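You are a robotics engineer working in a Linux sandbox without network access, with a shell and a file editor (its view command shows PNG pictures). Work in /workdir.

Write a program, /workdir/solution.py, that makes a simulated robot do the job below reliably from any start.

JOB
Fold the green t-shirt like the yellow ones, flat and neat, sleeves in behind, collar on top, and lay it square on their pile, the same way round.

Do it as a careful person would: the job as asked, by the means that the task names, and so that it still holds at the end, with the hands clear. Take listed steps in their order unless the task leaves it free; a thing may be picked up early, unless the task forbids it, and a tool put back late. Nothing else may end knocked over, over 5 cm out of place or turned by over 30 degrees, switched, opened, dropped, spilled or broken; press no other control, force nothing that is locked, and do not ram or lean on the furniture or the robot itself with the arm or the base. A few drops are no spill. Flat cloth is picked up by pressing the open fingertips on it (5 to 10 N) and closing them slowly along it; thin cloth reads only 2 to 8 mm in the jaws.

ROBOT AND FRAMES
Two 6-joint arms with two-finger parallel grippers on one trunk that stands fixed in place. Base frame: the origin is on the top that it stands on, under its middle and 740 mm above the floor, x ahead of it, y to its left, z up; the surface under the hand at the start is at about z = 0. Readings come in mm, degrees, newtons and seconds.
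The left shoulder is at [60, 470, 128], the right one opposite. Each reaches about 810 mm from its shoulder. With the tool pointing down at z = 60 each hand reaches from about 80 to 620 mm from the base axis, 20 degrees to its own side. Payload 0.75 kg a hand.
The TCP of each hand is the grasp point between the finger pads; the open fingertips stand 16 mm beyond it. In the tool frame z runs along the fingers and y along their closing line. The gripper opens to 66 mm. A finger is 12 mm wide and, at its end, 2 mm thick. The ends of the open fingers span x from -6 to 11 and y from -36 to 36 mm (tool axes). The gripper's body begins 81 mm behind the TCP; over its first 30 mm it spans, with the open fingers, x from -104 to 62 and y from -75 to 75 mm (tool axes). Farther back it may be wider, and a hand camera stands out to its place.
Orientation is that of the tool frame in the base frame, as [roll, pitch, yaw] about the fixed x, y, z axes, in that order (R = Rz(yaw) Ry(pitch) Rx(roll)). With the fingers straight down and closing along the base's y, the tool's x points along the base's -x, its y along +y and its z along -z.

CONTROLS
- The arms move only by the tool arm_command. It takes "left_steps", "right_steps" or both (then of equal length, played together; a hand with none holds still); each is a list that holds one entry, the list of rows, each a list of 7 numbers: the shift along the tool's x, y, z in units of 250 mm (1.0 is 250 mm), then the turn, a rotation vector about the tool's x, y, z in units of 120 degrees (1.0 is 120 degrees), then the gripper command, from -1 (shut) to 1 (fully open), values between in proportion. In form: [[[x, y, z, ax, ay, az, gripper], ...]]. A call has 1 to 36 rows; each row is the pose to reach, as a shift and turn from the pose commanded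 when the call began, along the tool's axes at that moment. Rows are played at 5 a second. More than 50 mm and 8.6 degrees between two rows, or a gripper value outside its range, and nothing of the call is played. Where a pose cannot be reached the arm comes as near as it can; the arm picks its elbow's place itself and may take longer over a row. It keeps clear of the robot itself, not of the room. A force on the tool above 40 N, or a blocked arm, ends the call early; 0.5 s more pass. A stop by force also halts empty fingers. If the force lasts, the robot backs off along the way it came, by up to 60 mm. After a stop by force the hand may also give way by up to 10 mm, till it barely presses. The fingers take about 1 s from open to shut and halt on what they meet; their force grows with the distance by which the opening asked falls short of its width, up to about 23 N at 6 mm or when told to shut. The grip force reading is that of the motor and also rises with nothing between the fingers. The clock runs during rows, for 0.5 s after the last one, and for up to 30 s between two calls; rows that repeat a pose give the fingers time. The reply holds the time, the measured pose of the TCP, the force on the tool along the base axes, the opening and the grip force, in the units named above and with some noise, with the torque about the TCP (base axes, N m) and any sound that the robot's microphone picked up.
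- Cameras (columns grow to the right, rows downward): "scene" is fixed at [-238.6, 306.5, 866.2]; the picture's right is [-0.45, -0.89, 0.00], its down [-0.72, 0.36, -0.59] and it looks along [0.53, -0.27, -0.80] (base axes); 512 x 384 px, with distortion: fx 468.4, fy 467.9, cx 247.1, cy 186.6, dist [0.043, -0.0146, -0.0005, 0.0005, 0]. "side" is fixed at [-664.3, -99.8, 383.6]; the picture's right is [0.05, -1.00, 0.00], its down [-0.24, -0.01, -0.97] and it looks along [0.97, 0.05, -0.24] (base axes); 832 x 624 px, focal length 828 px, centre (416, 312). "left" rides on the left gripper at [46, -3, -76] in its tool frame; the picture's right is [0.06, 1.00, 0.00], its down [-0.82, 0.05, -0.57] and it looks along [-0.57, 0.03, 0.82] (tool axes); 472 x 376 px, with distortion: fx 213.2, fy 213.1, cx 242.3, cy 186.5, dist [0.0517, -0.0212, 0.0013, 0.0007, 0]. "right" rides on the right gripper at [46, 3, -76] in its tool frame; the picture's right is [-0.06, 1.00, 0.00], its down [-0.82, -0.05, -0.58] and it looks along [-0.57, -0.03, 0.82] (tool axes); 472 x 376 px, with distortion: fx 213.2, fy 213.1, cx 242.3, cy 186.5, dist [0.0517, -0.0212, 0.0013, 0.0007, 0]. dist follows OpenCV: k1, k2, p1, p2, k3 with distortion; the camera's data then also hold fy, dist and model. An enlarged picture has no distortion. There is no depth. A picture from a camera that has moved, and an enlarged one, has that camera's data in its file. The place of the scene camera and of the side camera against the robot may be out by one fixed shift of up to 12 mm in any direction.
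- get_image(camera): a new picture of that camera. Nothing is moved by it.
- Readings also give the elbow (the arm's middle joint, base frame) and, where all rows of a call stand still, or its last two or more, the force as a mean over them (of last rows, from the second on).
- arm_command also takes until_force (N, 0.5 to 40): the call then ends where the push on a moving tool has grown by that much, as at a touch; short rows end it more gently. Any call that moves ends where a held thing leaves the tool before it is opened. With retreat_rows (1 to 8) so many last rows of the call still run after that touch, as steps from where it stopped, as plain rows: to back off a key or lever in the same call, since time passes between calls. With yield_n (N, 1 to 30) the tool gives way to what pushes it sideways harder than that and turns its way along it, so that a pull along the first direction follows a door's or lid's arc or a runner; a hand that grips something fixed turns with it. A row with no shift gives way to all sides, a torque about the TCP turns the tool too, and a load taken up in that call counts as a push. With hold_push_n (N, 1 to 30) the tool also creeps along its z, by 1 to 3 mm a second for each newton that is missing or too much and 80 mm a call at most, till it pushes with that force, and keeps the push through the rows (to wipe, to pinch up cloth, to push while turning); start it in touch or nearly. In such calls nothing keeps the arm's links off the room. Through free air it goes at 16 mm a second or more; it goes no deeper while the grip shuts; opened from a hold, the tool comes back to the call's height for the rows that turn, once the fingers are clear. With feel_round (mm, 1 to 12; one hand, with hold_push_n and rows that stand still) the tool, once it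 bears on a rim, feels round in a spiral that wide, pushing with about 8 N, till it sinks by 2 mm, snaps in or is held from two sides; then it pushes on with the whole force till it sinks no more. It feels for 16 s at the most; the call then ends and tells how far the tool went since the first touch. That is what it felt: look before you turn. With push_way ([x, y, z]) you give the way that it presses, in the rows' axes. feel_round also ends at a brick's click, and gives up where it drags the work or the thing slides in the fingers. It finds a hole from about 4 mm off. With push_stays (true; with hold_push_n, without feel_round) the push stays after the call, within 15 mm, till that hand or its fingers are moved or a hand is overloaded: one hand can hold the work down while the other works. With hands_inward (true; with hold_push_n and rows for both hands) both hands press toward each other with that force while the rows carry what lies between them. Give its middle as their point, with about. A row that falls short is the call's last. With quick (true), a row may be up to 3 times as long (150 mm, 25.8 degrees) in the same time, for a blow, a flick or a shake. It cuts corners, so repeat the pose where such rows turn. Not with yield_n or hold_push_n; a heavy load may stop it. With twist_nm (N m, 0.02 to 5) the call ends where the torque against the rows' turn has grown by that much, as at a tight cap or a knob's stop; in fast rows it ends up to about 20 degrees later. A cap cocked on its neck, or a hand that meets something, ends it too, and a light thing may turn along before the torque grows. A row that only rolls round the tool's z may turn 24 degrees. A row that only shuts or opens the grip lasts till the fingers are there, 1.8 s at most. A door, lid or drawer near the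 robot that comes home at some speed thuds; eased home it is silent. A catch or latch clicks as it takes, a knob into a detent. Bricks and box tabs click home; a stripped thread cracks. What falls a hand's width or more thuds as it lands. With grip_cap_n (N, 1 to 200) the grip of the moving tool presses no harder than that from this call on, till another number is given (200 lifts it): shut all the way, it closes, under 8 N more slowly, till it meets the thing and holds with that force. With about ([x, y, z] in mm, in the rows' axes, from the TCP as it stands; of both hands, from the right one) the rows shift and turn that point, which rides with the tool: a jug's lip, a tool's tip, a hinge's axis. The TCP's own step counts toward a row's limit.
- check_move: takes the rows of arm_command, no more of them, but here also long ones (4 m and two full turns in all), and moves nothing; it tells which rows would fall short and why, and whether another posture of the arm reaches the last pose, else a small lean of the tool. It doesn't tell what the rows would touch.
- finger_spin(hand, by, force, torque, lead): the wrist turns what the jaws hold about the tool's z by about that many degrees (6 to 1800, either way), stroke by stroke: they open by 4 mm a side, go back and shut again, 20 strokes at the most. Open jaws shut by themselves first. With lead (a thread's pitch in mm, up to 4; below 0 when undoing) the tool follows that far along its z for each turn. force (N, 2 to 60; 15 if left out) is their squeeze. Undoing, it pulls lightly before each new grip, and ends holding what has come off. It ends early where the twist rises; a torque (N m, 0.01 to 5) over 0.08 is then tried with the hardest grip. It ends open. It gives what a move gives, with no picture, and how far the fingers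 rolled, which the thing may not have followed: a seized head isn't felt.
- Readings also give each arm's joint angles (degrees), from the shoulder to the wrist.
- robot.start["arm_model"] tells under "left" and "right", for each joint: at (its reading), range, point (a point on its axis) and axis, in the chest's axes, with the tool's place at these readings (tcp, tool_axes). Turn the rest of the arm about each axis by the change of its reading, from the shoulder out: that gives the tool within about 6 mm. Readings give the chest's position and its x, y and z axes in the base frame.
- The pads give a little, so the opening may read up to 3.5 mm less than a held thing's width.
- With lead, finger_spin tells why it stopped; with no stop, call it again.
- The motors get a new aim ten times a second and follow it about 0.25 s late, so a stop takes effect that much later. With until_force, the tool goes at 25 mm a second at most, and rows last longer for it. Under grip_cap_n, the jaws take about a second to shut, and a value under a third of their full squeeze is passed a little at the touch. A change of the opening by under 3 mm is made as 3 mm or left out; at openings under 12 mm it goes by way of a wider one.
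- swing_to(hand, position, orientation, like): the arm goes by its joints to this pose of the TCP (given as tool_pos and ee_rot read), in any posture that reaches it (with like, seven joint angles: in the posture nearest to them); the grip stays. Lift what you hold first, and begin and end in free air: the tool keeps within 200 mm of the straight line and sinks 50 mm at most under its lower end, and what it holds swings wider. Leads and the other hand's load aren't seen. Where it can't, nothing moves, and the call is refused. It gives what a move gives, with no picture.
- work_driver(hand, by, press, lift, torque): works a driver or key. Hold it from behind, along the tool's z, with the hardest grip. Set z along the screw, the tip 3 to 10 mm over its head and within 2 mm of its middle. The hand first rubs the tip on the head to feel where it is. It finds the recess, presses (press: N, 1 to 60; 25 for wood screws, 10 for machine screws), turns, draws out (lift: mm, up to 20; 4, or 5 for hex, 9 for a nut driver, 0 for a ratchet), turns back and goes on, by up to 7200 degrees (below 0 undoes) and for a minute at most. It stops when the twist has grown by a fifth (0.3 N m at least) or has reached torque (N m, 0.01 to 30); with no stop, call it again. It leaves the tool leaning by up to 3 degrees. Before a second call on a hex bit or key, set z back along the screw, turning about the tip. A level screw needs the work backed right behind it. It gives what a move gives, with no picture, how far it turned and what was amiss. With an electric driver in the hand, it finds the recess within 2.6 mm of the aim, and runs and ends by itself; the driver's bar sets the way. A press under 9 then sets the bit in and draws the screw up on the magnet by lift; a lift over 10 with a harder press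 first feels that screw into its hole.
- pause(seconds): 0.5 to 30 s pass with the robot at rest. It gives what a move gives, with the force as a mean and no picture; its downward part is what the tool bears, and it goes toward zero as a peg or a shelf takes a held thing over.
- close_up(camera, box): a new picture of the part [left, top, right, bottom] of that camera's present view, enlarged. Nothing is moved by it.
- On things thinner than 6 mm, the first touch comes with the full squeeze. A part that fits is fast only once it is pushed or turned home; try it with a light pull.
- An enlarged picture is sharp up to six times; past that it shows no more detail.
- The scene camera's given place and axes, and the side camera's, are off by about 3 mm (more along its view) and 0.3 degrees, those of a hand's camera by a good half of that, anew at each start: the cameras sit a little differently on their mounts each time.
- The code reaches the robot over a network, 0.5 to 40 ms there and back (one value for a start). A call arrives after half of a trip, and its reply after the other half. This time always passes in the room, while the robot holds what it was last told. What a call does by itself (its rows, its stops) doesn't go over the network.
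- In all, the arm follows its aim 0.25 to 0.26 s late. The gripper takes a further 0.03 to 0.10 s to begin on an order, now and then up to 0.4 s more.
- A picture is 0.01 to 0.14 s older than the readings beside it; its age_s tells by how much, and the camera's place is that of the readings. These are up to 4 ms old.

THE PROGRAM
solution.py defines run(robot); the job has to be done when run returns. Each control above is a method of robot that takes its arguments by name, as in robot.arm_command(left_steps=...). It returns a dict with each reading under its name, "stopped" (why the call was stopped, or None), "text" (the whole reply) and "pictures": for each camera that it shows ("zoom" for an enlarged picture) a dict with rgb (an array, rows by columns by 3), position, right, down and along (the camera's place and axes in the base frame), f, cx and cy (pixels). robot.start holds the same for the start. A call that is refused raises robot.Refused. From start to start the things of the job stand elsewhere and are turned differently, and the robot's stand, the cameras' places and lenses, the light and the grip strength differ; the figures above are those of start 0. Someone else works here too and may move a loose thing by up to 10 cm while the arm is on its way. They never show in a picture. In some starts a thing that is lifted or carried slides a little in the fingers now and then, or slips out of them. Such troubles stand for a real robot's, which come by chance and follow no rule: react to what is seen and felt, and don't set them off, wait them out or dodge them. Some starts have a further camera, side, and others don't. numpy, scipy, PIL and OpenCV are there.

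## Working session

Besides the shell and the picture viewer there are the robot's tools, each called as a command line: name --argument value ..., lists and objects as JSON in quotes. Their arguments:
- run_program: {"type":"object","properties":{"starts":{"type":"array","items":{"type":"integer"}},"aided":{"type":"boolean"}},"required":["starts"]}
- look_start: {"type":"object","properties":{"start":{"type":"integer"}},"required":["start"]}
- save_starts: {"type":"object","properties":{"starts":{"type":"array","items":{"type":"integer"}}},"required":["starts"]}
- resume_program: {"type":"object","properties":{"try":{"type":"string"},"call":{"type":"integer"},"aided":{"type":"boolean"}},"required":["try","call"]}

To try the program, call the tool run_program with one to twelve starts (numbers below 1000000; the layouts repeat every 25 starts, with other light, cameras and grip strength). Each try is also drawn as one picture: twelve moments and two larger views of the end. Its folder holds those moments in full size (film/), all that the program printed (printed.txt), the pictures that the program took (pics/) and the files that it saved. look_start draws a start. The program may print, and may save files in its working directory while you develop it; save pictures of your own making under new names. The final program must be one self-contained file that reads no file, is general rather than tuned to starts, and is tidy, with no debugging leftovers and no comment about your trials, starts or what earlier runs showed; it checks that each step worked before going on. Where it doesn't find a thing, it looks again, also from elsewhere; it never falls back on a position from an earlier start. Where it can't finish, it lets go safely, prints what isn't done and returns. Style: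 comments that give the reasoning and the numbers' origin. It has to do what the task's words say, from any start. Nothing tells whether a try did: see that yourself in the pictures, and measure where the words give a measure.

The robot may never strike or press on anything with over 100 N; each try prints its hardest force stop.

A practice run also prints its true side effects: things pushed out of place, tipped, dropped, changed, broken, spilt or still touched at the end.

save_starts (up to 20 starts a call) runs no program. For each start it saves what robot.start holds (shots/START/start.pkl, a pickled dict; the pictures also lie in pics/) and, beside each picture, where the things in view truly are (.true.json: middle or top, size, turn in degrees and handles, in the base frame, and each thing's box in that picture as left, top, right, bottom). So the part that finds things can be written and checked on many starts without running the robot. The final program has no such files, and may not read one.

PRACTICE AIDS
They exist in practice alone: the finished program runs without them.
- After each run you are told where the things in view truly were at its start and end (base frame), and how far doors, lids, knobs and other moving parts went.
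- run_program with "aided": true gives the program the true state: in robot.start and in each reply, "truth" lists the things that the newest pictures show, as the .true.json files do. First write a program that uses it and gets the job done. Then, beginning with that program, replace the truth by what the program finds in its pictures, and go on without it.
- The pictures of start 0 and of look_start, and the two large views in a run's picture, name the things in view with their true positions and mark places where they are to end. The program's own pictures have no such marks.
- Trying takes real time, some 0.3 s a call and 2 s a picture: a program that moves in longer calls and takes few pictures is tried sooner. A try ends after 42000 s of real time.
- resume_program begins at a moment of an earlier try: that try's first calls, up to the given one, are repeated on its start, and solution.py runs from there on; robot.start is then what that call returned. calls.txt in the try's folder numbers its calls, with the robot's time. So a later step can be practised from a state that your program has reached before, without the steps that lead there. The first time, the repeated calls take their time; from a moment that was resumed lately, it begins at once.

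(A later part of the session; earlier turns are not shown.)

```bash
cd /workdir; ls; ls src dev tools; wc -l src/*.py dev/*.py; ls runs | tail -20
```

```text
dev
exp
old
pics
runs
shots
solution.py
src
start0
tools
view
dev:
aided1.py
cfg.py
hooks.py
s1.py
var1.py
var2.py
var3.py
var4.py
var5.py
var6.py

src:
a_head.py
b_kin.py
c_arms.py
d_view.py
e_see.py
f_room.py
g_skills.py
h_shirt.py
i_job.py

tools:
after.py
ba.py
baskets.py
build.py
cam.py
chk.sh
colours.py
crop.py
dry.py
el2d.py
kin_all.sh
lags.py
last.sh
lib.py
montage.py
necks.py
nips.py
pick.py
places.py
reach1.py
reach2.py
rec.py
result.py
sfm.py
sheet.py
shots.py
sim.py
stages.py
story.sh
strips.py
templ.py
top.py
truth.py
waists.py
   72 src/a_head.py
   72 src/b_kin.py
  136 src/c_arms.py
  161 src/d_view.py
  177 src/e_see.py
   98 src/f_room.py
  301 src/g_skills.py
  115 src/h_shirt.py
  347 src/i_job.py
   24 dev/aided1.py
    2 dev/cfg.py
  105 dev/hooks.py
  116 dev/s1.py
    9 dev/var1.py
   13 dev/var2.py
   13 dev/var3.py
   20 dev/var4.py
   19 dev/var5.py
   30 dev/var6.py
 1830 total
015_start513
015_start514
015_start518
015_start521
016_start600
016_start601
016_start602
016_start603
016_start604
016_start609
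016_start613
016_start615
016_start616
016_start617
016_start619
016_start622
017_start609
018_start609
019_start609
020_start609
```

```bash
cd /workdir; cat src/a_*.py src/b_*.py src/c_*.py
```

```text
"""Fold the green t-shirt like the yellow ones and lay it on their pile.

Units: mm, degrees, base frame.
"""
import contextlib
import itertools

import cv2
import numpy as np
from scipy import ndimage, optimize, special
from scipy.spatial.transform import Rotation as Rot

HANDS = L, R = 'left', 'right'
SIDE, OTHER = {L: 1, R: -1}, {L: R, R: L}


class Setback(Exception):
    """A step did not work; the shirt has to be looked at anew."""


class Blocked(Setback):
    """A move was not begun, because it is out of reach or its way is not free."""


def demand(condition, complaint):
    if not condition:
        raise Setback(complaint)


def unit(degrees):
    return np.array([np.cos(np.radians(degrees)), np.sin(np.radians(degrees))])


def heading(v):
    return float(np.degrees(np.arctan2(v[1], v[0])))


def wrap(degrees, period=360):
    return (degrees + period / 2) % period - period / 2


def norm(v):
    return np.linalg.norm(v, axis=-1)


def at(xy, z):
    return np.array([xy[0], xy[1], z], float)


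def placed(points, origin, turn):
    """Plane points, turned about zero and then shifted to origin."""
    c, s = unit(turn)
    return np.asarray(points, float) @ np.array([[c, s], [-s, c]]) + origin


def along(points, spacing=8.):
    """Evenly spread points on a line through the given ones."""
    return np.vstack([np.linspace(a, b, int(norm(np.subtract(b, a)) / spacing) + 1, endpoint=False)
                      for a, b in zip(points, points[1:])])


class Lie:
    """How a thing lies: the origin and heading of its own frame on the table."""

    def __init__(self, origin, turn):
        self.origin, self.turn = origin, turn

    def world(self, points):
        return placed(points, self.origin, self.turn)

    def own(self, points):
        return placed(points - self.origin, 0, -self.turn)

# ---------------------------------------------------------------- kinematics
# Lengths and joint ranges are those of robot.start["arm_model"]. The upper arm is bent, so the
# line from shoulder to elbow leans 11.3 degrees more than the shoulder joint reads.
SHOULDER = {h: np.array([60., 470. * SIDE[h], 128.]) for h in HANDS}
UPPER_ARM, FOREARM, HAND, CRANK = 305.9, 300., 200., 11.3
# The elbow is kept 20 degrees short of straight, where the arm would crawl.
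JOINT_MIN = np.array([-175, -104, 22, -175, -105, -175])
JOINT_MAX = np.array([175, 70, 178, 175, 126, 175])
OPEN, FINGERTIP = 66., 16.    # full opening; how far the fingertips stand beyond the TCP


def rot_y(degrees):
    c, s = unit(degrees)
    return np.array([[c, 0, s], [0, 1, 0], [-s, 0, c]])


def rot_z(degrees):
    c, s = unit(degrees)
    return np.array([[c, -s, 0], [s, c, 0], [0, 0, 1]])


def forward(hand, q):
    """TCP and tool axes (as columns) at the joint angles q."""
    base = rot_z(q[0])
    fore = base @ rot_y(q[1] + q[2])
    axes = fore @ rot_z(q[3]) @ rot_y(q[4]) @ rot_z(q[5])
    elbow = SHOULDER[hand] + UPPER_ARM * (base @ rot_y(q[1] + CRANK))[:, 2]
    return elbow + FOREARM * fore[:, 2] + HAND * axes[:, 2], axes


def inverse(hand, pos, axes):
    """Joint angles (elbow up) for a pose of the TCP, or None where it is out of reach."""
    wrist = pos - HAND * axes[:, 2] - SHOULDER[hand]
    out = np.hypot(wrist[0], wrist[1])
    span = np.hypot(out, wrist[2])
    if not 60 < span < UPPER_ARM + FOREARM:
        return None
    at_shoulder = np.arccos((UPPER_ARM ** 2 + span ** 2 - FOREARM ** 2) / (2 * UPPER_ARM * span))
    at_elbow = np.arccos((UPPER_ARM ** 2 + FOREARM ** 2 - span ** 2) / (2 * UPPER_ARM * FOREARM))
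    q0 = heading(wrist)
    q1 = np.degrees(np.arctan2(out, wrist[2]) - at_shoulder) - CRANK
    q2 = 180 - np.degrees(at_elbow) + CRANK
    rest = (rot_z(q0) @ rot_y(q1 + q2)).T @ axes
    q3 = wrap(heading(rest[:2, 2]), 180)
    rest = rot_z(q3).T @ rest
    return np.array([q0, q1, q2, q3, heading(rest[[2, 0], 2]), heading(rest[1, [1, 0]])])


def in_reach(q):
    """Whether these joint angles exist and keep 2 degrees off the stops."""
    return q is not None and min((q - JOINT_MIN).min(), (JOINT_MAX - q).min()) > 2


def joint_angles(hand, reading):
    """The six moving joints as forward() counts them; the left arm's rolls read mirrored."""
    q = np.array(reading[hand + '_joint angles'], float)[[0, 1, 3, 4, 5, 6]]
    q[[0, 3, 5]] *= -SIDE[hand]
    return q


def azimuth(hand, pos):
    return heading(np.subtract(pos[:2], SHOULDER[hand][:2]))


def turned(axes, rotvec_degrees):
    return cv2.Rodrigues(np.radians(np.float64(rotvec_degrees)))[0] @ axes


def tool_axes(yaw, lean=(0, 0)):
    """Fingers down and closing across the heading yaw, then leant by so many degrees to x and y."""
    return turned(rot_z(yaw) @ rot_y(180), (lean[1], -lean[0], 0))

# -------------------------------------------------------------------- moving
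GRIP = 20.    # N; asked for as a force, the grip is as firm on a thin wad as on a thick one


class Pose:
    """Where a hand's fingertips are to be, its yaw and lean (see tool_axes), and its opening."""

    def __init__(self, tip, yaw, lean=(0, 0), opening=OPEN):
        self.tip, self.lean = np.array(tip, float), np.array(lean, float)
        self.yaw, self.opening = yaw, opening

    def but(self, **changes):
        return Pose(**{**vars(self), **changes})

    def moved(self, xy=(0, 0), z=0., **changes):
        return self.but(tip=self.tip + at(xy, z), **changes)

    def toward(self, other, part):
        return Pose(**{k: v + (vars(other)[k] - v) * part for k, v in vars(self).items()})


class Arms:
    """Moves the hands through poses of the base frame and keeps track of what was commanded."""

    def __init__(self, robot):
        self.robot, self.reading = robot, robot.start
        self.offsets, self.room = {h: np.zeros(6) for h in HANDS}, None
        self.commanded = {h: self.read_pose(h) for h in HANDS}
        self.pose = {h: Pose(self.tip(h), heading(-self.commanded[h][1][:2, 0]), opening=self.width(h))
                     for h in HANDS}

    def read_pose(self, hand):
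        return (np.array(self.reading[hand + '_tool_pos'], float),
                Rot.from_euler('xyz', self.reading[hand + '_ee_rot'], degrees=True).as_matrix())

    def tip(self, hand):
        """Where the fingertips truly are: the reading, corrected by the joints' offsets."""
        q = joint_angles(hand, self.reading)
        tcp, axes = forward(hand, q + self.offsets[hand])
        return self.read_pose(hand)[0] + tcp - forward(hand, q)[0] + FINGERTIP * axes[:, 2]

    def width(self, hand):
        return self.reading[hand + '_gripper_width']

    def holds(self, hand):
        """Empty jaws shut to 0.0; the thinnest pinch of cloth reads over a millimetre."""
        return self.pose[hand].opening == 0 and self.width(hand) > 0.6

    def body(self, hand):
        return body(hand, joint_angles(hand, self.reading) + self.offsets[hand])

    def clearance(self, bodies):
        gaps = [self.room.clearance(balls) for balls in bodies.values()] if self.room else []
        return min([gap_between(*bodies.values())] + gaps)

    def joints_for(self, hand, pose, most_tilt=130):
        """Joint readings for a pose. High or far poses are reached by tilting the tool outward."""
        upright, across = tool_axes(pose.yaw, pose.lean), at(unit(azimuth(hand, pose.tip) - 90), 0)
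        swing = turned(np.eye(3), 3 * across)
        axes = upright
        for _ in range(0, most_tilt + 1, 3):
            q = inverse(hand, pose.tip - FINGERTIP * axes[:, 2], axes)
            if q is not None and in_reach(q - self.offsets[hand]):
                return q - self.offsets[hand]
            axes = swing @ axes
        return None

    def move(self, *legs, step=45., **touch):
        """Go through the legs (hand -> Pose; 'step' -> mm a row) on straight lines, both hands at once."""
        hands = [h for h in HANDS if any(h in leg for leg in legs)]
        if not hands:
            return
        now, aims = dict(self.pose), []
        for leg in legs:
            end = {h: leg.get(h, now[h]) for h in hands}
            count = max(max(norm(end[h].tip - now[h].tip) / leg.get('step', step),
                            norm(at(end[h].lean - now[h].lean, end[h].yaw - now[h].yaw)) / 7.5)
                        for h in hands)
            count = max(int(np.ceil(count)), 1)
            aims += [{h: now[h].toward(end[h], k / count) for h in hands} for k in range(1, count + 1)]
            now = end
        rows = self.rows_for(aims)
        for first in range(0, len(rows), 36):
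            self.play(rows[first:first + 36], touch)

    def rows_for(self, aims):
        """hand -> (TCP, axes, Pose) for each row, with rows added where a step would be too long."""
        rows, last = [], dict(self.commanded)
        bodies = {h: self.body(h) for h in HANDS}
        # A hand that is already too close to something may still move away from it.
        least = min(self.clearance(bodies) - 5, -5)
        for aim in aims:
            goal = {}
            for hand, pose in aim.items():
                q = self.joints_for(hand, pose)
                if q is None:
                    raise Blocked(f'the {hand} hand cannot reach {pose.tip.round()}')
                goal[hand], bodies[hand] = forward(hand, q), body(hand, q + self.offsets[hand])
            if self.clearance(bodies) < least:
                raise Blocked('the way of a hand is not free')
            shift = {h: goal[h][0] - last[h][0] for h in aim}
            turn = {h: Rot.from_matrix(goal[h][1] @ last[h][1].T).as_rotvec(degrees=True) for h in aim}
            count = 1 + int(max(max(norm(shift[h]) / 49.5, norm(turn[h]) / 8.5) for h in aim))
            for part in np.arange(1, count + 1) / count:
                rows.append({h: (last[h][0] + part * shift[h], turned(last[h][1], part * turn[h]), aim[h])
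                             for h in aim})
            last = goal
        return rows

    def play(self, rows, touch):
        steps = {}
        for hand in rows[0]:
            origin, frame = self.commanded[hand]
            steps[hand + '_steps'] = [[
                [*map(float, frame.T @ (pos - origin) / 250),
                 *map(float, Rot.from_matrix(frame.T @ axes).as_rotvec(degrees=True) / 120),
                 float(np.clip(2 * pose.opening / OPEN - 1, -1, 1))]
                for pos, axes, pose in (row[hand] for row in rows)]]
        try:
            self.reading = self.robot.arm_command(**steps, **touch, grip_cap_n=GRIP)
        except self.robot.Refused as refusal:
            raise Blocked(str(refusal)) from refusal
        # Lag and friction leave a hand up to 30 mm off its aim; more than that is a row that fell short.
        short = ('out of reach' in self.reading['text']
                 or max(norm(self.read_pose(h)[0] - rows[-1][h][0]) for h in rows[0]) > 45)
        if not (self.reading['stopped'] or short):
            for hand, (pos, axes, pose) in rows[-1].items():
                self.commanded[hand], self.pose[hand] = (pos, axes), pose
            return
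        reached = min(rows, key=lambda row: sum(norm(self.read_pose(h)[0] - row[h][0]) for h in row))
        for hand, (pos, axes, pose) in reached.items():
            # A stop makes the reading the new aim; a touch on the way down leaves the aim on that way.
            self.commanded[hand] = (at(pos, self.read_pose(hand)[0][2]), axes) if touch else self.read_pose(hand)
            self.pose[hand] = pose.but(tip=self.tip(hand))
        raise Setback(self.reading['stopped'] or 'a hand fell short of its aim')
```

```bash
cd /workdir; cat src/d_*.py src/e_*.py src/f_*.py
```

```text
# ------------------------------------------------------------------- cameras
class View:
    """One picture and the place of its camera."""

    def __init__(self, camera, picture, reading):
        self.camera, self.rgb = camera, picture['rgb']
        self.focal = np.array([picture['f'], picture.get('fy') or picture['f']], float)
        self.centre = np.array([picture['cx'], picture['cy']], float)
        self.dist = np.array(np.zeros(5) if picture.get('dist') is None else picture['dist'], float)
        self.given = (np.array(picture['position'], float),
                      np.array([picture[k] for k in ('right', 'down', 'along')], float).T)
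        self.pos, self.axes = self.given
        self.clear = np.ones(self.rgb.shape[:2], np.uint8)
        if camera in HANDS:
            self.joints = joint_angles(camera, reading)
            tcp, tool = forward(camera, self.joints)
            self.mount = tool.T @ (self.pos - tcp), tool.T @ self.axes
            self.hide_fingers(reading[camera + '_gripper_width'])

    def hide_fingers(self, opening):
        """Blank the hand's own fingers: two wedges from the fingertips to the picture's rim."""
        rows, cols = self.clear.shape
        offset, axes = self.mount
        for side in (-1, 1):
            tip = (np.array([0, side * (opening / 2 - 7), 16]) - offset) @ axes
            u, v = tip[:2] / tip[2] * self.focal + self.centre - (0, 26)
            inner = u + side * 0.3 * (rows - v) * (opening > 15)
            wedge = [(u, v), (u + side * cols, v + 10), (u + side * cols, rows), (inner, rows)]
            cv2.fillPoly(self.clear, [np.int32(wedge)], 0)

    def correct(self, error):
        """Place the camera by its error: turn (3), shift (3) and the arm's joint offsets (6)."""
        pos, axes = self.given
        if self.camera in HANDS:
            tcp, tool = forward(self.camera, self.joints + error[6:])
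            pos, axes = tcp + tool @ self.mount[0], tool @ self.mount[1]
        self.pos = pos + axes @ error[3:6]
        self.axes = axes @ turned(np.eye(3), error[:3])

    def pixels(self, points):
        """Where points show in the picture; far outside it for those that are not in view."""
        p = ((points - self.pos) @ self.axes).astype(np.float32)
        depth = np.maximum(p[..., 2], 1)
        x, y = p[..., 0] / depth, p[..., 1] / depth
        r2 = np.minimum(x * x + y * y, 9)
        k1, k2, p1, p2, k3 = self.dist.astype(np.float32)
        gain = 1 + r2 * (k1 + r2 * (k2 + r2 * k3))
        uv = np.stack([x * gain + 2 * p1 * x * y + p2 * (r2 + 2 * x * x),
                       y * gain + 2 * p2 * x * y + p1 * (r2 + 2 * y * y)], -1)
        uv = (uv * self.focal + self.centre).astype(np.float32)
        uv[(p[..., 2] < 1) | (r2 > 2.6)] = -1000    # beyond the corners the lens model folds back
        return uv

    def rays(self, uv):
        """Unit rays through pixels, in the camera's own axes."""
        matrix = np.array([[self.focal[0], 0, self.centre[0]],
                           [0, self.focal[1], self.centre[1]], [0, 0, 1]])
        xy = cv2.undistortPoints(np.float64(uv).reshape(-1, 1, 2), matrix, self.dist).reshape(-1, 2)
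        ray = np.c_[xy, np.ones(len(xy))]
        return ray / norm(ray)[:, None]

    def sample(self, points):
        """The colours at a grid of points, and which of these points are in the clear picture."""
        uv = self.pixels(points)
        rgb = cv2.remap(self.rgb, uv, None, cv2.INTER_LINEAR, borderMode=cv2.BORDER_REPLICATE)
        return rgb.astype(np.float32), cv2.remap(self.clear, uv, None, cv2.INTER_NEAREST) > 0


def plane(xs, ys, zs):
    """A grid of points; one of the three coordinates is a single number."""
    return np.stack(np.meshgrid(xs, ys, zs, indexing='ij'), -1).squeeze().astype(np.float32)


def landmarks(view, grid):
    """SIFT features of a view that is first flattened on a plane, so that all views look alike."""
    rgb, seen = view.sample(grid)
    seen = cv2.erode(np.uint8(seen & (rgb.max(-1) > 40)), np.ones((7, 7), np.uint8))
    # Blue shows wood grain and mortar best; the logarithm evens out the cameras' brightness.
    grey = np.uint8(np.clip(70 * np.log(rgb @ np.float32([.15, .3, .75]) + 10) - 140, 0, 255))
    keys, looks = cv2.SIFT_create(600, contrastThreshold=0.008).detectAndCompute(grey, seen)
    if len(keys) < 3:
        return None
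    spots = np.float32([k.pt for k in keys])[:, None]
    points = cv2.remap(grid, spots, None, cv2.INTER_LINEAR)[:, 0]
    return points, view.rays(view.pixels(points)), looks


def matches(views, grid, gate):
    """Pairs of like features at most gate apart on the plane: view, view, ray, ray in each row."""
    marks = [(i, m) for i, m in enumerate(landmarks(v, grid) for v in views) if m]
    found = [np.zeros((0, 8))]
    for n, (i, (points_i, rays_i, looks_i)) in enumerate(marks):
        for j, (points_j, rays_j, looks_j) in marks[:n]:
            unlike = (looks_i ** 2).sum(1)[:, None] + (looks_j ** 2).sum(1) - 2 * looks_i @ looks_j.T
            apart = (points_i ** 2).sum(1)[:, None] + (points_j ** 2).sum(1) - 2 * points_i @ points_j.T
            unlike[apart > gate ** 2] = 1e6
            best = unlike.argmin(1)
            first, second = np.partition(unlike, 1, axis=1)[:, :2].T
            # Lowe's ratio test (0.7, squared), and each must be the other's best match.
            ok = (first < 0.5 * second) & (first < 220 ** 2)
            ok &= unlike.argmin(0)[best] == np.arange(len(best))
            found.append(np.c_[np.tile((i, j), (ok.sum(), 1)), rays_i[ok], rays_j[best[ok]]])
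    return np.vstack(found)


def calibrate(views, wall):
    """Find each camera's error (see View.correct) by making all views agree with each other.

    The hands' cameras are turned by degrees against their readings, which is centimetres on the
    table. A constant offset in each joint explains that, and it tells where the fingers truly are.
    """
    cameras = sorted({v.camera for v in views})
    # Spreads to be expected: mounts as the robot's data give them, joints as far as they are off.
    hand = [.2] * 3 + [1.5] * 3 + [1.2, .7, .7, 3, 3, 4]
    fixed = [.25] * 3 + [5.] * 3
    spreads = [hand if c in HANDS else fixed for c in cameras]
    cuts, spread = np.cumsum([len(s) for s in spreads]), np.r_[np.concatenate(spreads), 30.]

    def apply(x):
        errors = dict(zip(cameras, np.split(x, cuts)))
        for view in views:
            view.correct(errors[view.camera])
        return errors

    def misfit(x, pairs, on_wall):
        """How far, as an angle in hand-camera pixels, the two rays of each pair miss each other."""
        apply(x)
        pos, axes = np.array([v.pos for v in views]), np.array([v.axes for v in views])
        i, j = pairs[:, :2].astype(int).T
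        a = np.einsum('nij,nj->ni', axes[i], pairs[:, 2:5])
        b = np.einsum('nij,nj->ni', axes[j], pairs[:, 5:8])
        base = pos[j] - pos[i]
        skew = (base * np.cross(a, b)).sum(1) / np.sqrt(
            (np.cross(base, a) ** 2 + np.cross(base, b) ** 2).sum(1) + 1)
        # Features on the wall must also meet in its plane; those on the table may be at any height.
        far_a = (wall + x[-1] - pos[i, 0]) / np.maximum(a[:, 0], .05)
        far_b = (wall + x[-1] - pos[j, 0]) / np.maximum(b[:, 0], .05)
        gap = (a * far_a[:, None] - b * far_b[:, None] - base)[:, 1:]
        gap *= (2 * np.clip(np.minimum(a[:, 0], b[:, 0]), .3, 1) / (far_a + far_b))[:, None]
        return 213 * np.where(on_wall[:, None], gap, np.c_[skew, 0 * skew])

    x = np.zeros(len(spread))
    # A second round on the corrected views needs only a narrow gate, which keeps like bricks apart.
    for gate, scales in ((110, (20, 20, 10, 10, 5, 5, 3, 3, 2, 2)), (25, (3, 2, 1.5, 1.5, 1, 1))):
        apply(x)
        across = np.arange(-800, 800, 2.5)
        behind = matches(views, plane(wall + x[-1], across, np.arange(0, 600, 2.5)), gate)
        below = matches(views, plane(np.arange(-200, wall, 2.5), across, 10), gate + 15)
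        pairs = np.vstack([behind, below])
        on_wall = np.arange(len(pairs)) < len(behind)
        for scale in scales:    # Gauss-Newton; false matches lose weight as the scale narrows
            miss = misfit(x, pairs, on_wall)
            slope = np.stack([(misfit(x + step, pairs, on_wall) - miss).ravel() / 1e-3
                              for step in 1e-3 * np.eye(len(x))], 1)
            weight = np.repeat((1 + (norm(miss) / scale) ** 2) ** -2, 2) / max(scale, 1.5) ** 2
            x -= np.linalg.solve(slope.T @ (slope * weight[:, None]) + np.diag(spread ** -2),
                                 slope.T @ (weight * miss.ravel()) + x / spread ** 2)
    agreeing = int((norm(misfit(x, pairs, on_wall)) < 1).sum())
    return apply(x), agreeing


# -------------------------------------------------------------------- seeing
CELL = 2.5    # mm; about what a hand camera resolves from 450 mm up
MAP_X, MAP_Y = np.arange(-160, 800, CELL), np.arange(-560, 660, CELL)


def cells(points):
    """Row and column of plane points in a map of the table."""
    return (np.asarray(points, float) - (MAP_X[0], MAP_Y[0])) / CELL


def spots(mask):
    """The plane points of the set cells of a map."""
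    return np.argwhere(mask) * CELL + (MAP_X[0], MAP_Y[0])


def outline_of(mask):
    return spots(mask & ~ndimage.binary_erosion(mask))


def lookup(table_map, points):
    return ndimage.map_coordinates(table_map, np.moveaxis(cells(points), -1, 0), order=1, mode='nearest')


def filled(polygon):
    mask = np.zeros((len(MAP_X), len(MAP_Y)), np.uint8)
    cv2.fillPoly(mask, [np.int32(np.round(16 * cells(polygon)[:, ::-1]))], 1, shift=4)
    return mask > 0


def signed_distance(mask):
    """mm to the outline of a mask, below zero inside it."""
    outside, inside = (cv2.distanceTransform(np.uint8(m), cv2.DIST_L2, cv2.DIST_MASK_PRECISE)
                       for m in (~mask, mask))
    return CELL * np.where(mask, .5 - inside, outside - .5)


def largest(mask, thinnest=3, share=1.):
    """The largest patch of a mask and those with at least that share of its area.

    They come without holes and without parts thinner than so many cells.
    """
    mask = cv2.morphologyEx(np.uint8(mask), cv2.MORPH_OPEN, np.ones((thinnest, thinnest), np.uint8))
    outlines = cv2.findContours(mask, cv2.RETR_EXTERNAL, cv2.CHAIN_APPROX_SIMPLE)[0]
    areas = [cv2.contourArea(outline) for outline in outlines]
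    kept = [outline for outline, area in zip(outlines, areas) if area >= share * max(areas)]
    return cv2.drawContours(np.zeros_like(mask), kept, -1, 1, -1) > 0


def tone(rgb):
    """Hue (0 red, 1 yellow), less its rise with brightness. It parts table, wall and yellow shirts."""
    return (rgb[..., 1] - rgb[..., 2]) / np.maximum(rgb[..., 0] - rgb[..., 2], 1) - 0.0016 * rgb[..., 0]


def saturation(rgb):
    return 1 - rgb.min(-1) / np.maximum(rgb.max(-1), 1)


def table_look(view):
    """Tone, saturation and red of the table in a view: cast and exposure differ among pictures."""
    rgb, seen = view.sample(plane(np.arange(-50, 560, 10), np.arange(-400, 400, 10), 0))
    wood = rgb[seen & (saturation(rgb) > .3) & (rgb[..., 0] > np.maximum(rgb[..., 1], 100))]
    if len(wood) < 50:
        return None
    # The tone is taken below the median, since a part of these samples may lie on the yellow shirts.
    return np.percentile(tone(wood), 40), np.median(saturation(wood)), np.median(wood[:, 0])


def greenness(rgb, table=None):
    """+1 on the shirt, -1 off it: nothing else on the table is more green than both red and blue."""
    excess = (rgb[..., 1] - np.maximum(rgb[..., 0], rgb[..., 2] + 3)) / (rgb[..., 1] + 10)
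    return np.clip(excess / 0.08, -1, 1)


def yellowness(rgb, table):
    """The yellow shirts' tone lies 0.13 to 0.2 above the table's; dark pixels have no sure tone."""
    score = np.clip((tone(rgb) - table[0] - 0.08) / 0.03, -1, 1)
    vivid = (saturation(rgb) > 0.65 * table[1]) & (rgb[..., 0] > np.maximum(rgb[..., 1], 110))
    return np.where(vivid, score, -1)


def drabness(rgb, table):
    """The basket has under 0.65 of the table's saturation or, in its own shadow, of its brightness."""
    likeness = np.minimum(saturation(rgb) / table[1], rgb[..., 0] / table[2])
    return np.where(greenness(rgb) < 1, np.clip((.71 - likeness) / .06, -1, 1), -1)


def bareness(rgb, table):
    """The wall's tone lies 0.12 below the table's, and the wall is darker."""
    return np.clip((tone(rgb) + 0.0016 * (rgb[..., 0] - 200) - table[0] + 0.12) / 0.04, -1, 1)


def fuse(views, measure, height):
    """A map of a measure (-1 to 1) on the level plane at that height; 0 where nothing was seen."""
    grid = plane(MAP_X, MAP_Y, height)
    total, weights = np.zeros(grid.shape[:2], np.float32), 1e-5
    for view in views:
        table = table_look(view)
        if table is None and measure is not greenness:
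            continue
        rgb, seen = view.sample(grid)
        score = measure(rgb, table)
        # The robot is black or dark grey: it hides the table rather than tells about it.
        bright = rgb.max(-1)
        robot = (bright < 30) | ((bright < 110) & (saturation(rgb) < .3)) | (rgb[..., 2] > rgb[..., 1])
        seen &= ~(robot & (score < .5))
        # Near and steep views count most: they are the sharpest and err least with height.
        ray = grid - np.float32(view.pos)
        far2 = (ray * ray).sum(-1)
        weight = seen * (view.focal[0] ** 2 * ray[..., 2] ** 4 / far2 ** 3) ** 1.5
        total, weights = total + weight * score, weights + weight
    return np.float32(total / weights)


def far_edge(views):
    """x of the table's far edge, where the wall begins."""
    profile = fuse(views, bareness, 0)[:, abs(MAP_Y + 80) < 260].mean(1)
    return MAP_X[np.cumsum(profile * (MAP_X > 350)).argmax()]


def shading(view, grid):
    """Fine shading without the overall brightness, and where it is in view."""
    rgb, seen = view.sample(grid)
    light = np.log(rgb.sum(-1) + 20)
    return cv2.GaussianBlur(light, (0, 0), 1) - cv2.GaussianBlur(light, (0, 0), 4), seen


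class Pile(Lie):
    """The top yellow shirt: its middle, the heading of its collar, its size and the height of its top."""

    def __init__(self, views, known=None):
        self.top = known.top if known else 40.
        self.find_outline(views, known.turn if known else 0)
        if known:
            return
        steep = [v for v in views if v.camera in HANDS
                 and norm(v.pos[:2] - self.origin) < 1.2 * (v.pos[2] - self.top)]
        self.top = max(np.arange(15., 100, 2), key=lambda z: self.agreement(steep, z))
        self.find_outline(views, 0)
        # The collar is the only marked shading on the shirt.
        marks, count = 0, 1e-3
        for texture, seen in (shading(view, self.grid(self.top)) for view in steep):
            seen = ndimage.binary_erosion(seen, iterations=6, border_value=1)
            marks, count = marks + (abs(texture) * seen).sum(1), count + seen.sum(1)
        thirds = np.array_split(marks / count, 3) if steep else [np.zeros(1)] * 3
        if thirds[0].mean() > thirds[2].mean():
            self.find_outline(views, self.turn + 180)

    def find_outline(self, views, facing):
        yellow = fuse(views, yellowness, self.top)
        core = largest(cv2.GaussianBlur(yellow, (0, 0), 1) > 0, 15)
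        # The core is free of streaks of light grain; the collar's tips lie within 15 mm of it.
        points = spots(largest((yellow > 0) & (signed_distance(core) < 15)))
        demand(len(points) * CELL ** 2 > 100 ** 2, 'the yellow pile is not in view')
        _, size, turn = cv2.minAreaRect(np.float32(points))
        self.turn = wrap(facing + wrap(turn + 90 * (size[1] > size[0]) - facing, 180))
        low, high = np.percentile(placed(points, 0, -self.turn), (.3, 99.7), axis=0)
        # Its shaded round edges are not seen as yellow, nor are the slender ends of the collar's tips.
        low, high = low - (2, 5), high + (11, 5)
        self.origin = placed((low + high) / 2, 0, self.turn)
        self.length, self.width = high - low

    def grid(self, height):
        """Points on the shirt, 30 mm in from its edges."""
        half = np.array([self.length, self.width]) / 2 - 30
        grid = plane(np.arange(-half[0], half[0], 1.5), np.arange(-half[1], half[1], 1.5), height)
        grid[..., :2] = self.world(grid[..., :2])
        return grid

    def agreement(self, views, height):
        """How well the views' shading coincides at that height; it is best at the true top."""
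        layers = [np.clip(texture, -.05, .05) * seen
                  for texture, seen in (shading(v, self.grid(height)) for v in views)]
        return (sum(layers) ** 2 - sum(layer ** 2 for layer in layers)).sum() if layers else 0

    def outline(self):
        return self.world(np.array([self.length, self.width]) / 2 * [(1, 1), (-1, 1), (-1, -1), (1, -1)])


# ------------------------------------------------------------------ the room
# Balls (x, y, z, radius in the tool frame) that hold fingers, rail, camera, bracket and wrist.
BALLS = np.array([(0, 0, -8, 24), (0, 22, -48, 24), (0, -22, -48, 24), (0, 48, -100, 30),
                  (0, -48, -100, 30), (36, 0, -100, 32), (-40, 0, -100, 32), (-80, 0, -100, 28),
                  (0, 0, -150, 45), (0, 0, -200, 48)], float)
# The robot's mast leans back from a post at the origin. Radii and heights as the cameras show them.
MAST, MAST_SLOPE, POST, POST_TOP, BASKET_RIM = 28., .33, 48., 110., 72.
ARM_FOOT, TURRET, TURRET_TOP = 115., 65., 200.    # each arm stands on a plate and turns on a turret
# How far from its shoulder a hand gets: upright, to pinch, and leaning, to put cloth down.
REACH, LONG_REACH, NEAREST = 610., 700., 185.


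def body(hand, q):
    """Middles and radii of the balls round a hand and its forearm at the joint angles q."""
    tcp, axes = forward(hand, q)
    wrist, along = tcp - HAND * axes[:, 2], (rot_z(q[0]) @ rot_y(q[1] + q[2]))[:, 2]
    forearm = wrist - np.outer((60, 120, 180, 240), along)
    return np.vstack([tcp + BALLS[:, :3] @ axes.T, forearm]), np.r_[BALLS[:, 3], [42] * 4]


def gap_between(one, other):
    return (norm(one[0][:, None] - other[0]) - one[1][:, None] - other[1]).min()


class Room:
    """What the shirt and the hands must keep clear of: wall, basket, pile and the robot's feet."""

    def __init__(self, views):
        self.far, self.pile = far_edge(views), Pile(views)
        self.to_basket = np.full((len(MAP_X), len(MAP_Y)), 1000.)
        self.update(views)

    def update(self, views):
        """Find pile and basket anew, for they may have been moved, and map the free part of the table."""
        with contextlib.suppress(Setback):
            pile = Pile(views, self.pile)
            if max(abs(pile.length - self.pile.length), abs(pile.width - self.pile.width)) < 12:    # seen whole
                self.pile = pile
        # At the rim's height, the foot of the wall shows up to 40 mm before the table's edge.
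        ahead = ((MAP_X > 200) & (MAP_X < self.far - 45))[:, None] & (abs(MAP_Y) < 530)
        basket = largest((fuse(views, drabness, BASKET_RIM) > 0) & ahead, 35)
        if basket.any():
            self.to_basket = signed_distance(basket)
        table = plane(MAP_X, MAP_Y, 0)[..., :2]
        self.to_pile = signed_distance(filled(self.pile.outline()))
        # Dragged cloth takes the pile along, and the basket turns it over. Behind the post the table may end.
        self.free = np.min([self.to_basket - 15, self.to_pile - 5, self.far - table[..., 0], table[..., 0] + POST,
                            norm(table) - POST] + [norm(table - SHOULDER[h][:2]) - ARM_FOOT for h in HANDS], 0)

    def ground(self, xy, doubt):
        """Height of what the cloth lies on at this point; within doubt of the pile's edge, the table."""
        return self.pile.top if lookup(self.to_pile, [xy])[0] < -doubt else 0.

    def clearance(self, balls):
        """How far a body keeps off wall, basket and robot, and all but its fingers off pile and table."""
        middles, radii = balls
        xy, z = middles[:, :2], middles[:, 2]
        mast = np.hypot(xy[:, 0] + MAST_SLOPE * np.maximum(z - POST_TOP, 0), xy[:, 1]) - MAST
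        solid = np.min([self.far + 12 - xy[:, 0], np.maximum(lookup(self.to_basket, xy), z - BASKET_RIM),
                        np.maximum(norm(xy) - POST, z - POST_TOP), mast]
                       + [np.maximum(norm(xy - SHOULDER[h][:2]) - TURRET, z - TURRET_TOP) for h in HANDS], 0)
        below = np.minimum(np.maximum(lookup(self.to_pile, xy), z - self.pile.top), z)
        return min((solid - radii).min(), (below - radii)[3:].min())

    def access(self, hand, xy, reach=REACH):
        """By how many mm points on the table lie within the part where this hand can work."""
        out = norm(xy - SHOULDER[hand][:2])
        return np.min([reach - out, out - NEAREST, self.far - 50 - xy[..., 0], norm(xy) - POST - 25,
                       lookup(self.to_basket, xy) - 50], 0)

    def place(self, outline, visits, headings, curtain=None):
        """Origin and heading that give an outline the most room, with its visits in reach.

        A visit is a hand, a point in the outline's frame and that hand's reach there. The curtain
        (hand -> point) is where the cloth hangs down before it is laid, between mast and wall.
        """
        rim = along(np.vstack([outline, outline[:1]]), 30)
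        cover = np.vstack([rim] + [rim.mean(0) + part * (rim[::2] - rim.mean(0)) for part in (.25, .6)])
        origins = plane(np.arange(90, self.far, 7.5), np.arange(-400, 400, 7.5), 0)[..., :2].reshape(-1, 2)
        options = []
        for turn in headings:
            margins = [lookup(self.free, origins[:, None] + placed(cover, 0, turn)).min(1)]
            # Cloth may brush a thing but a hand must get there: its margins count double.
            margins += [2 * self.access(hand, origins + placed(point, 0, turn), reach)
                        for hand, point, reach in visits]
            if curtain:
                hanging = origins[:, None] + placed(along(list(curtain.values()), 30), 0, turn)
                margins.append(np.maximum(hanging[..., 0], abs(hanging[..., 1])).min(1) - POST)
                for hand, point in curtain.items():
                    top = origins + placed(point, 0, turn)
                    out = norm(top - SHOULDER[hand][:2])
                    margins += [2 * (LONG_REACH - out), 2 * (out - 120), 2 * (self.far - 25 - top[:, 0])]
            score = -special.logsumexp(-np.array(margins) / 10, axis=0)    # a soft minimum
            options.append((score.max(), turn, score.argmax()))
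        _, turn, best = max(options)
        return Lie(origins[best].astype(float), turn)
```

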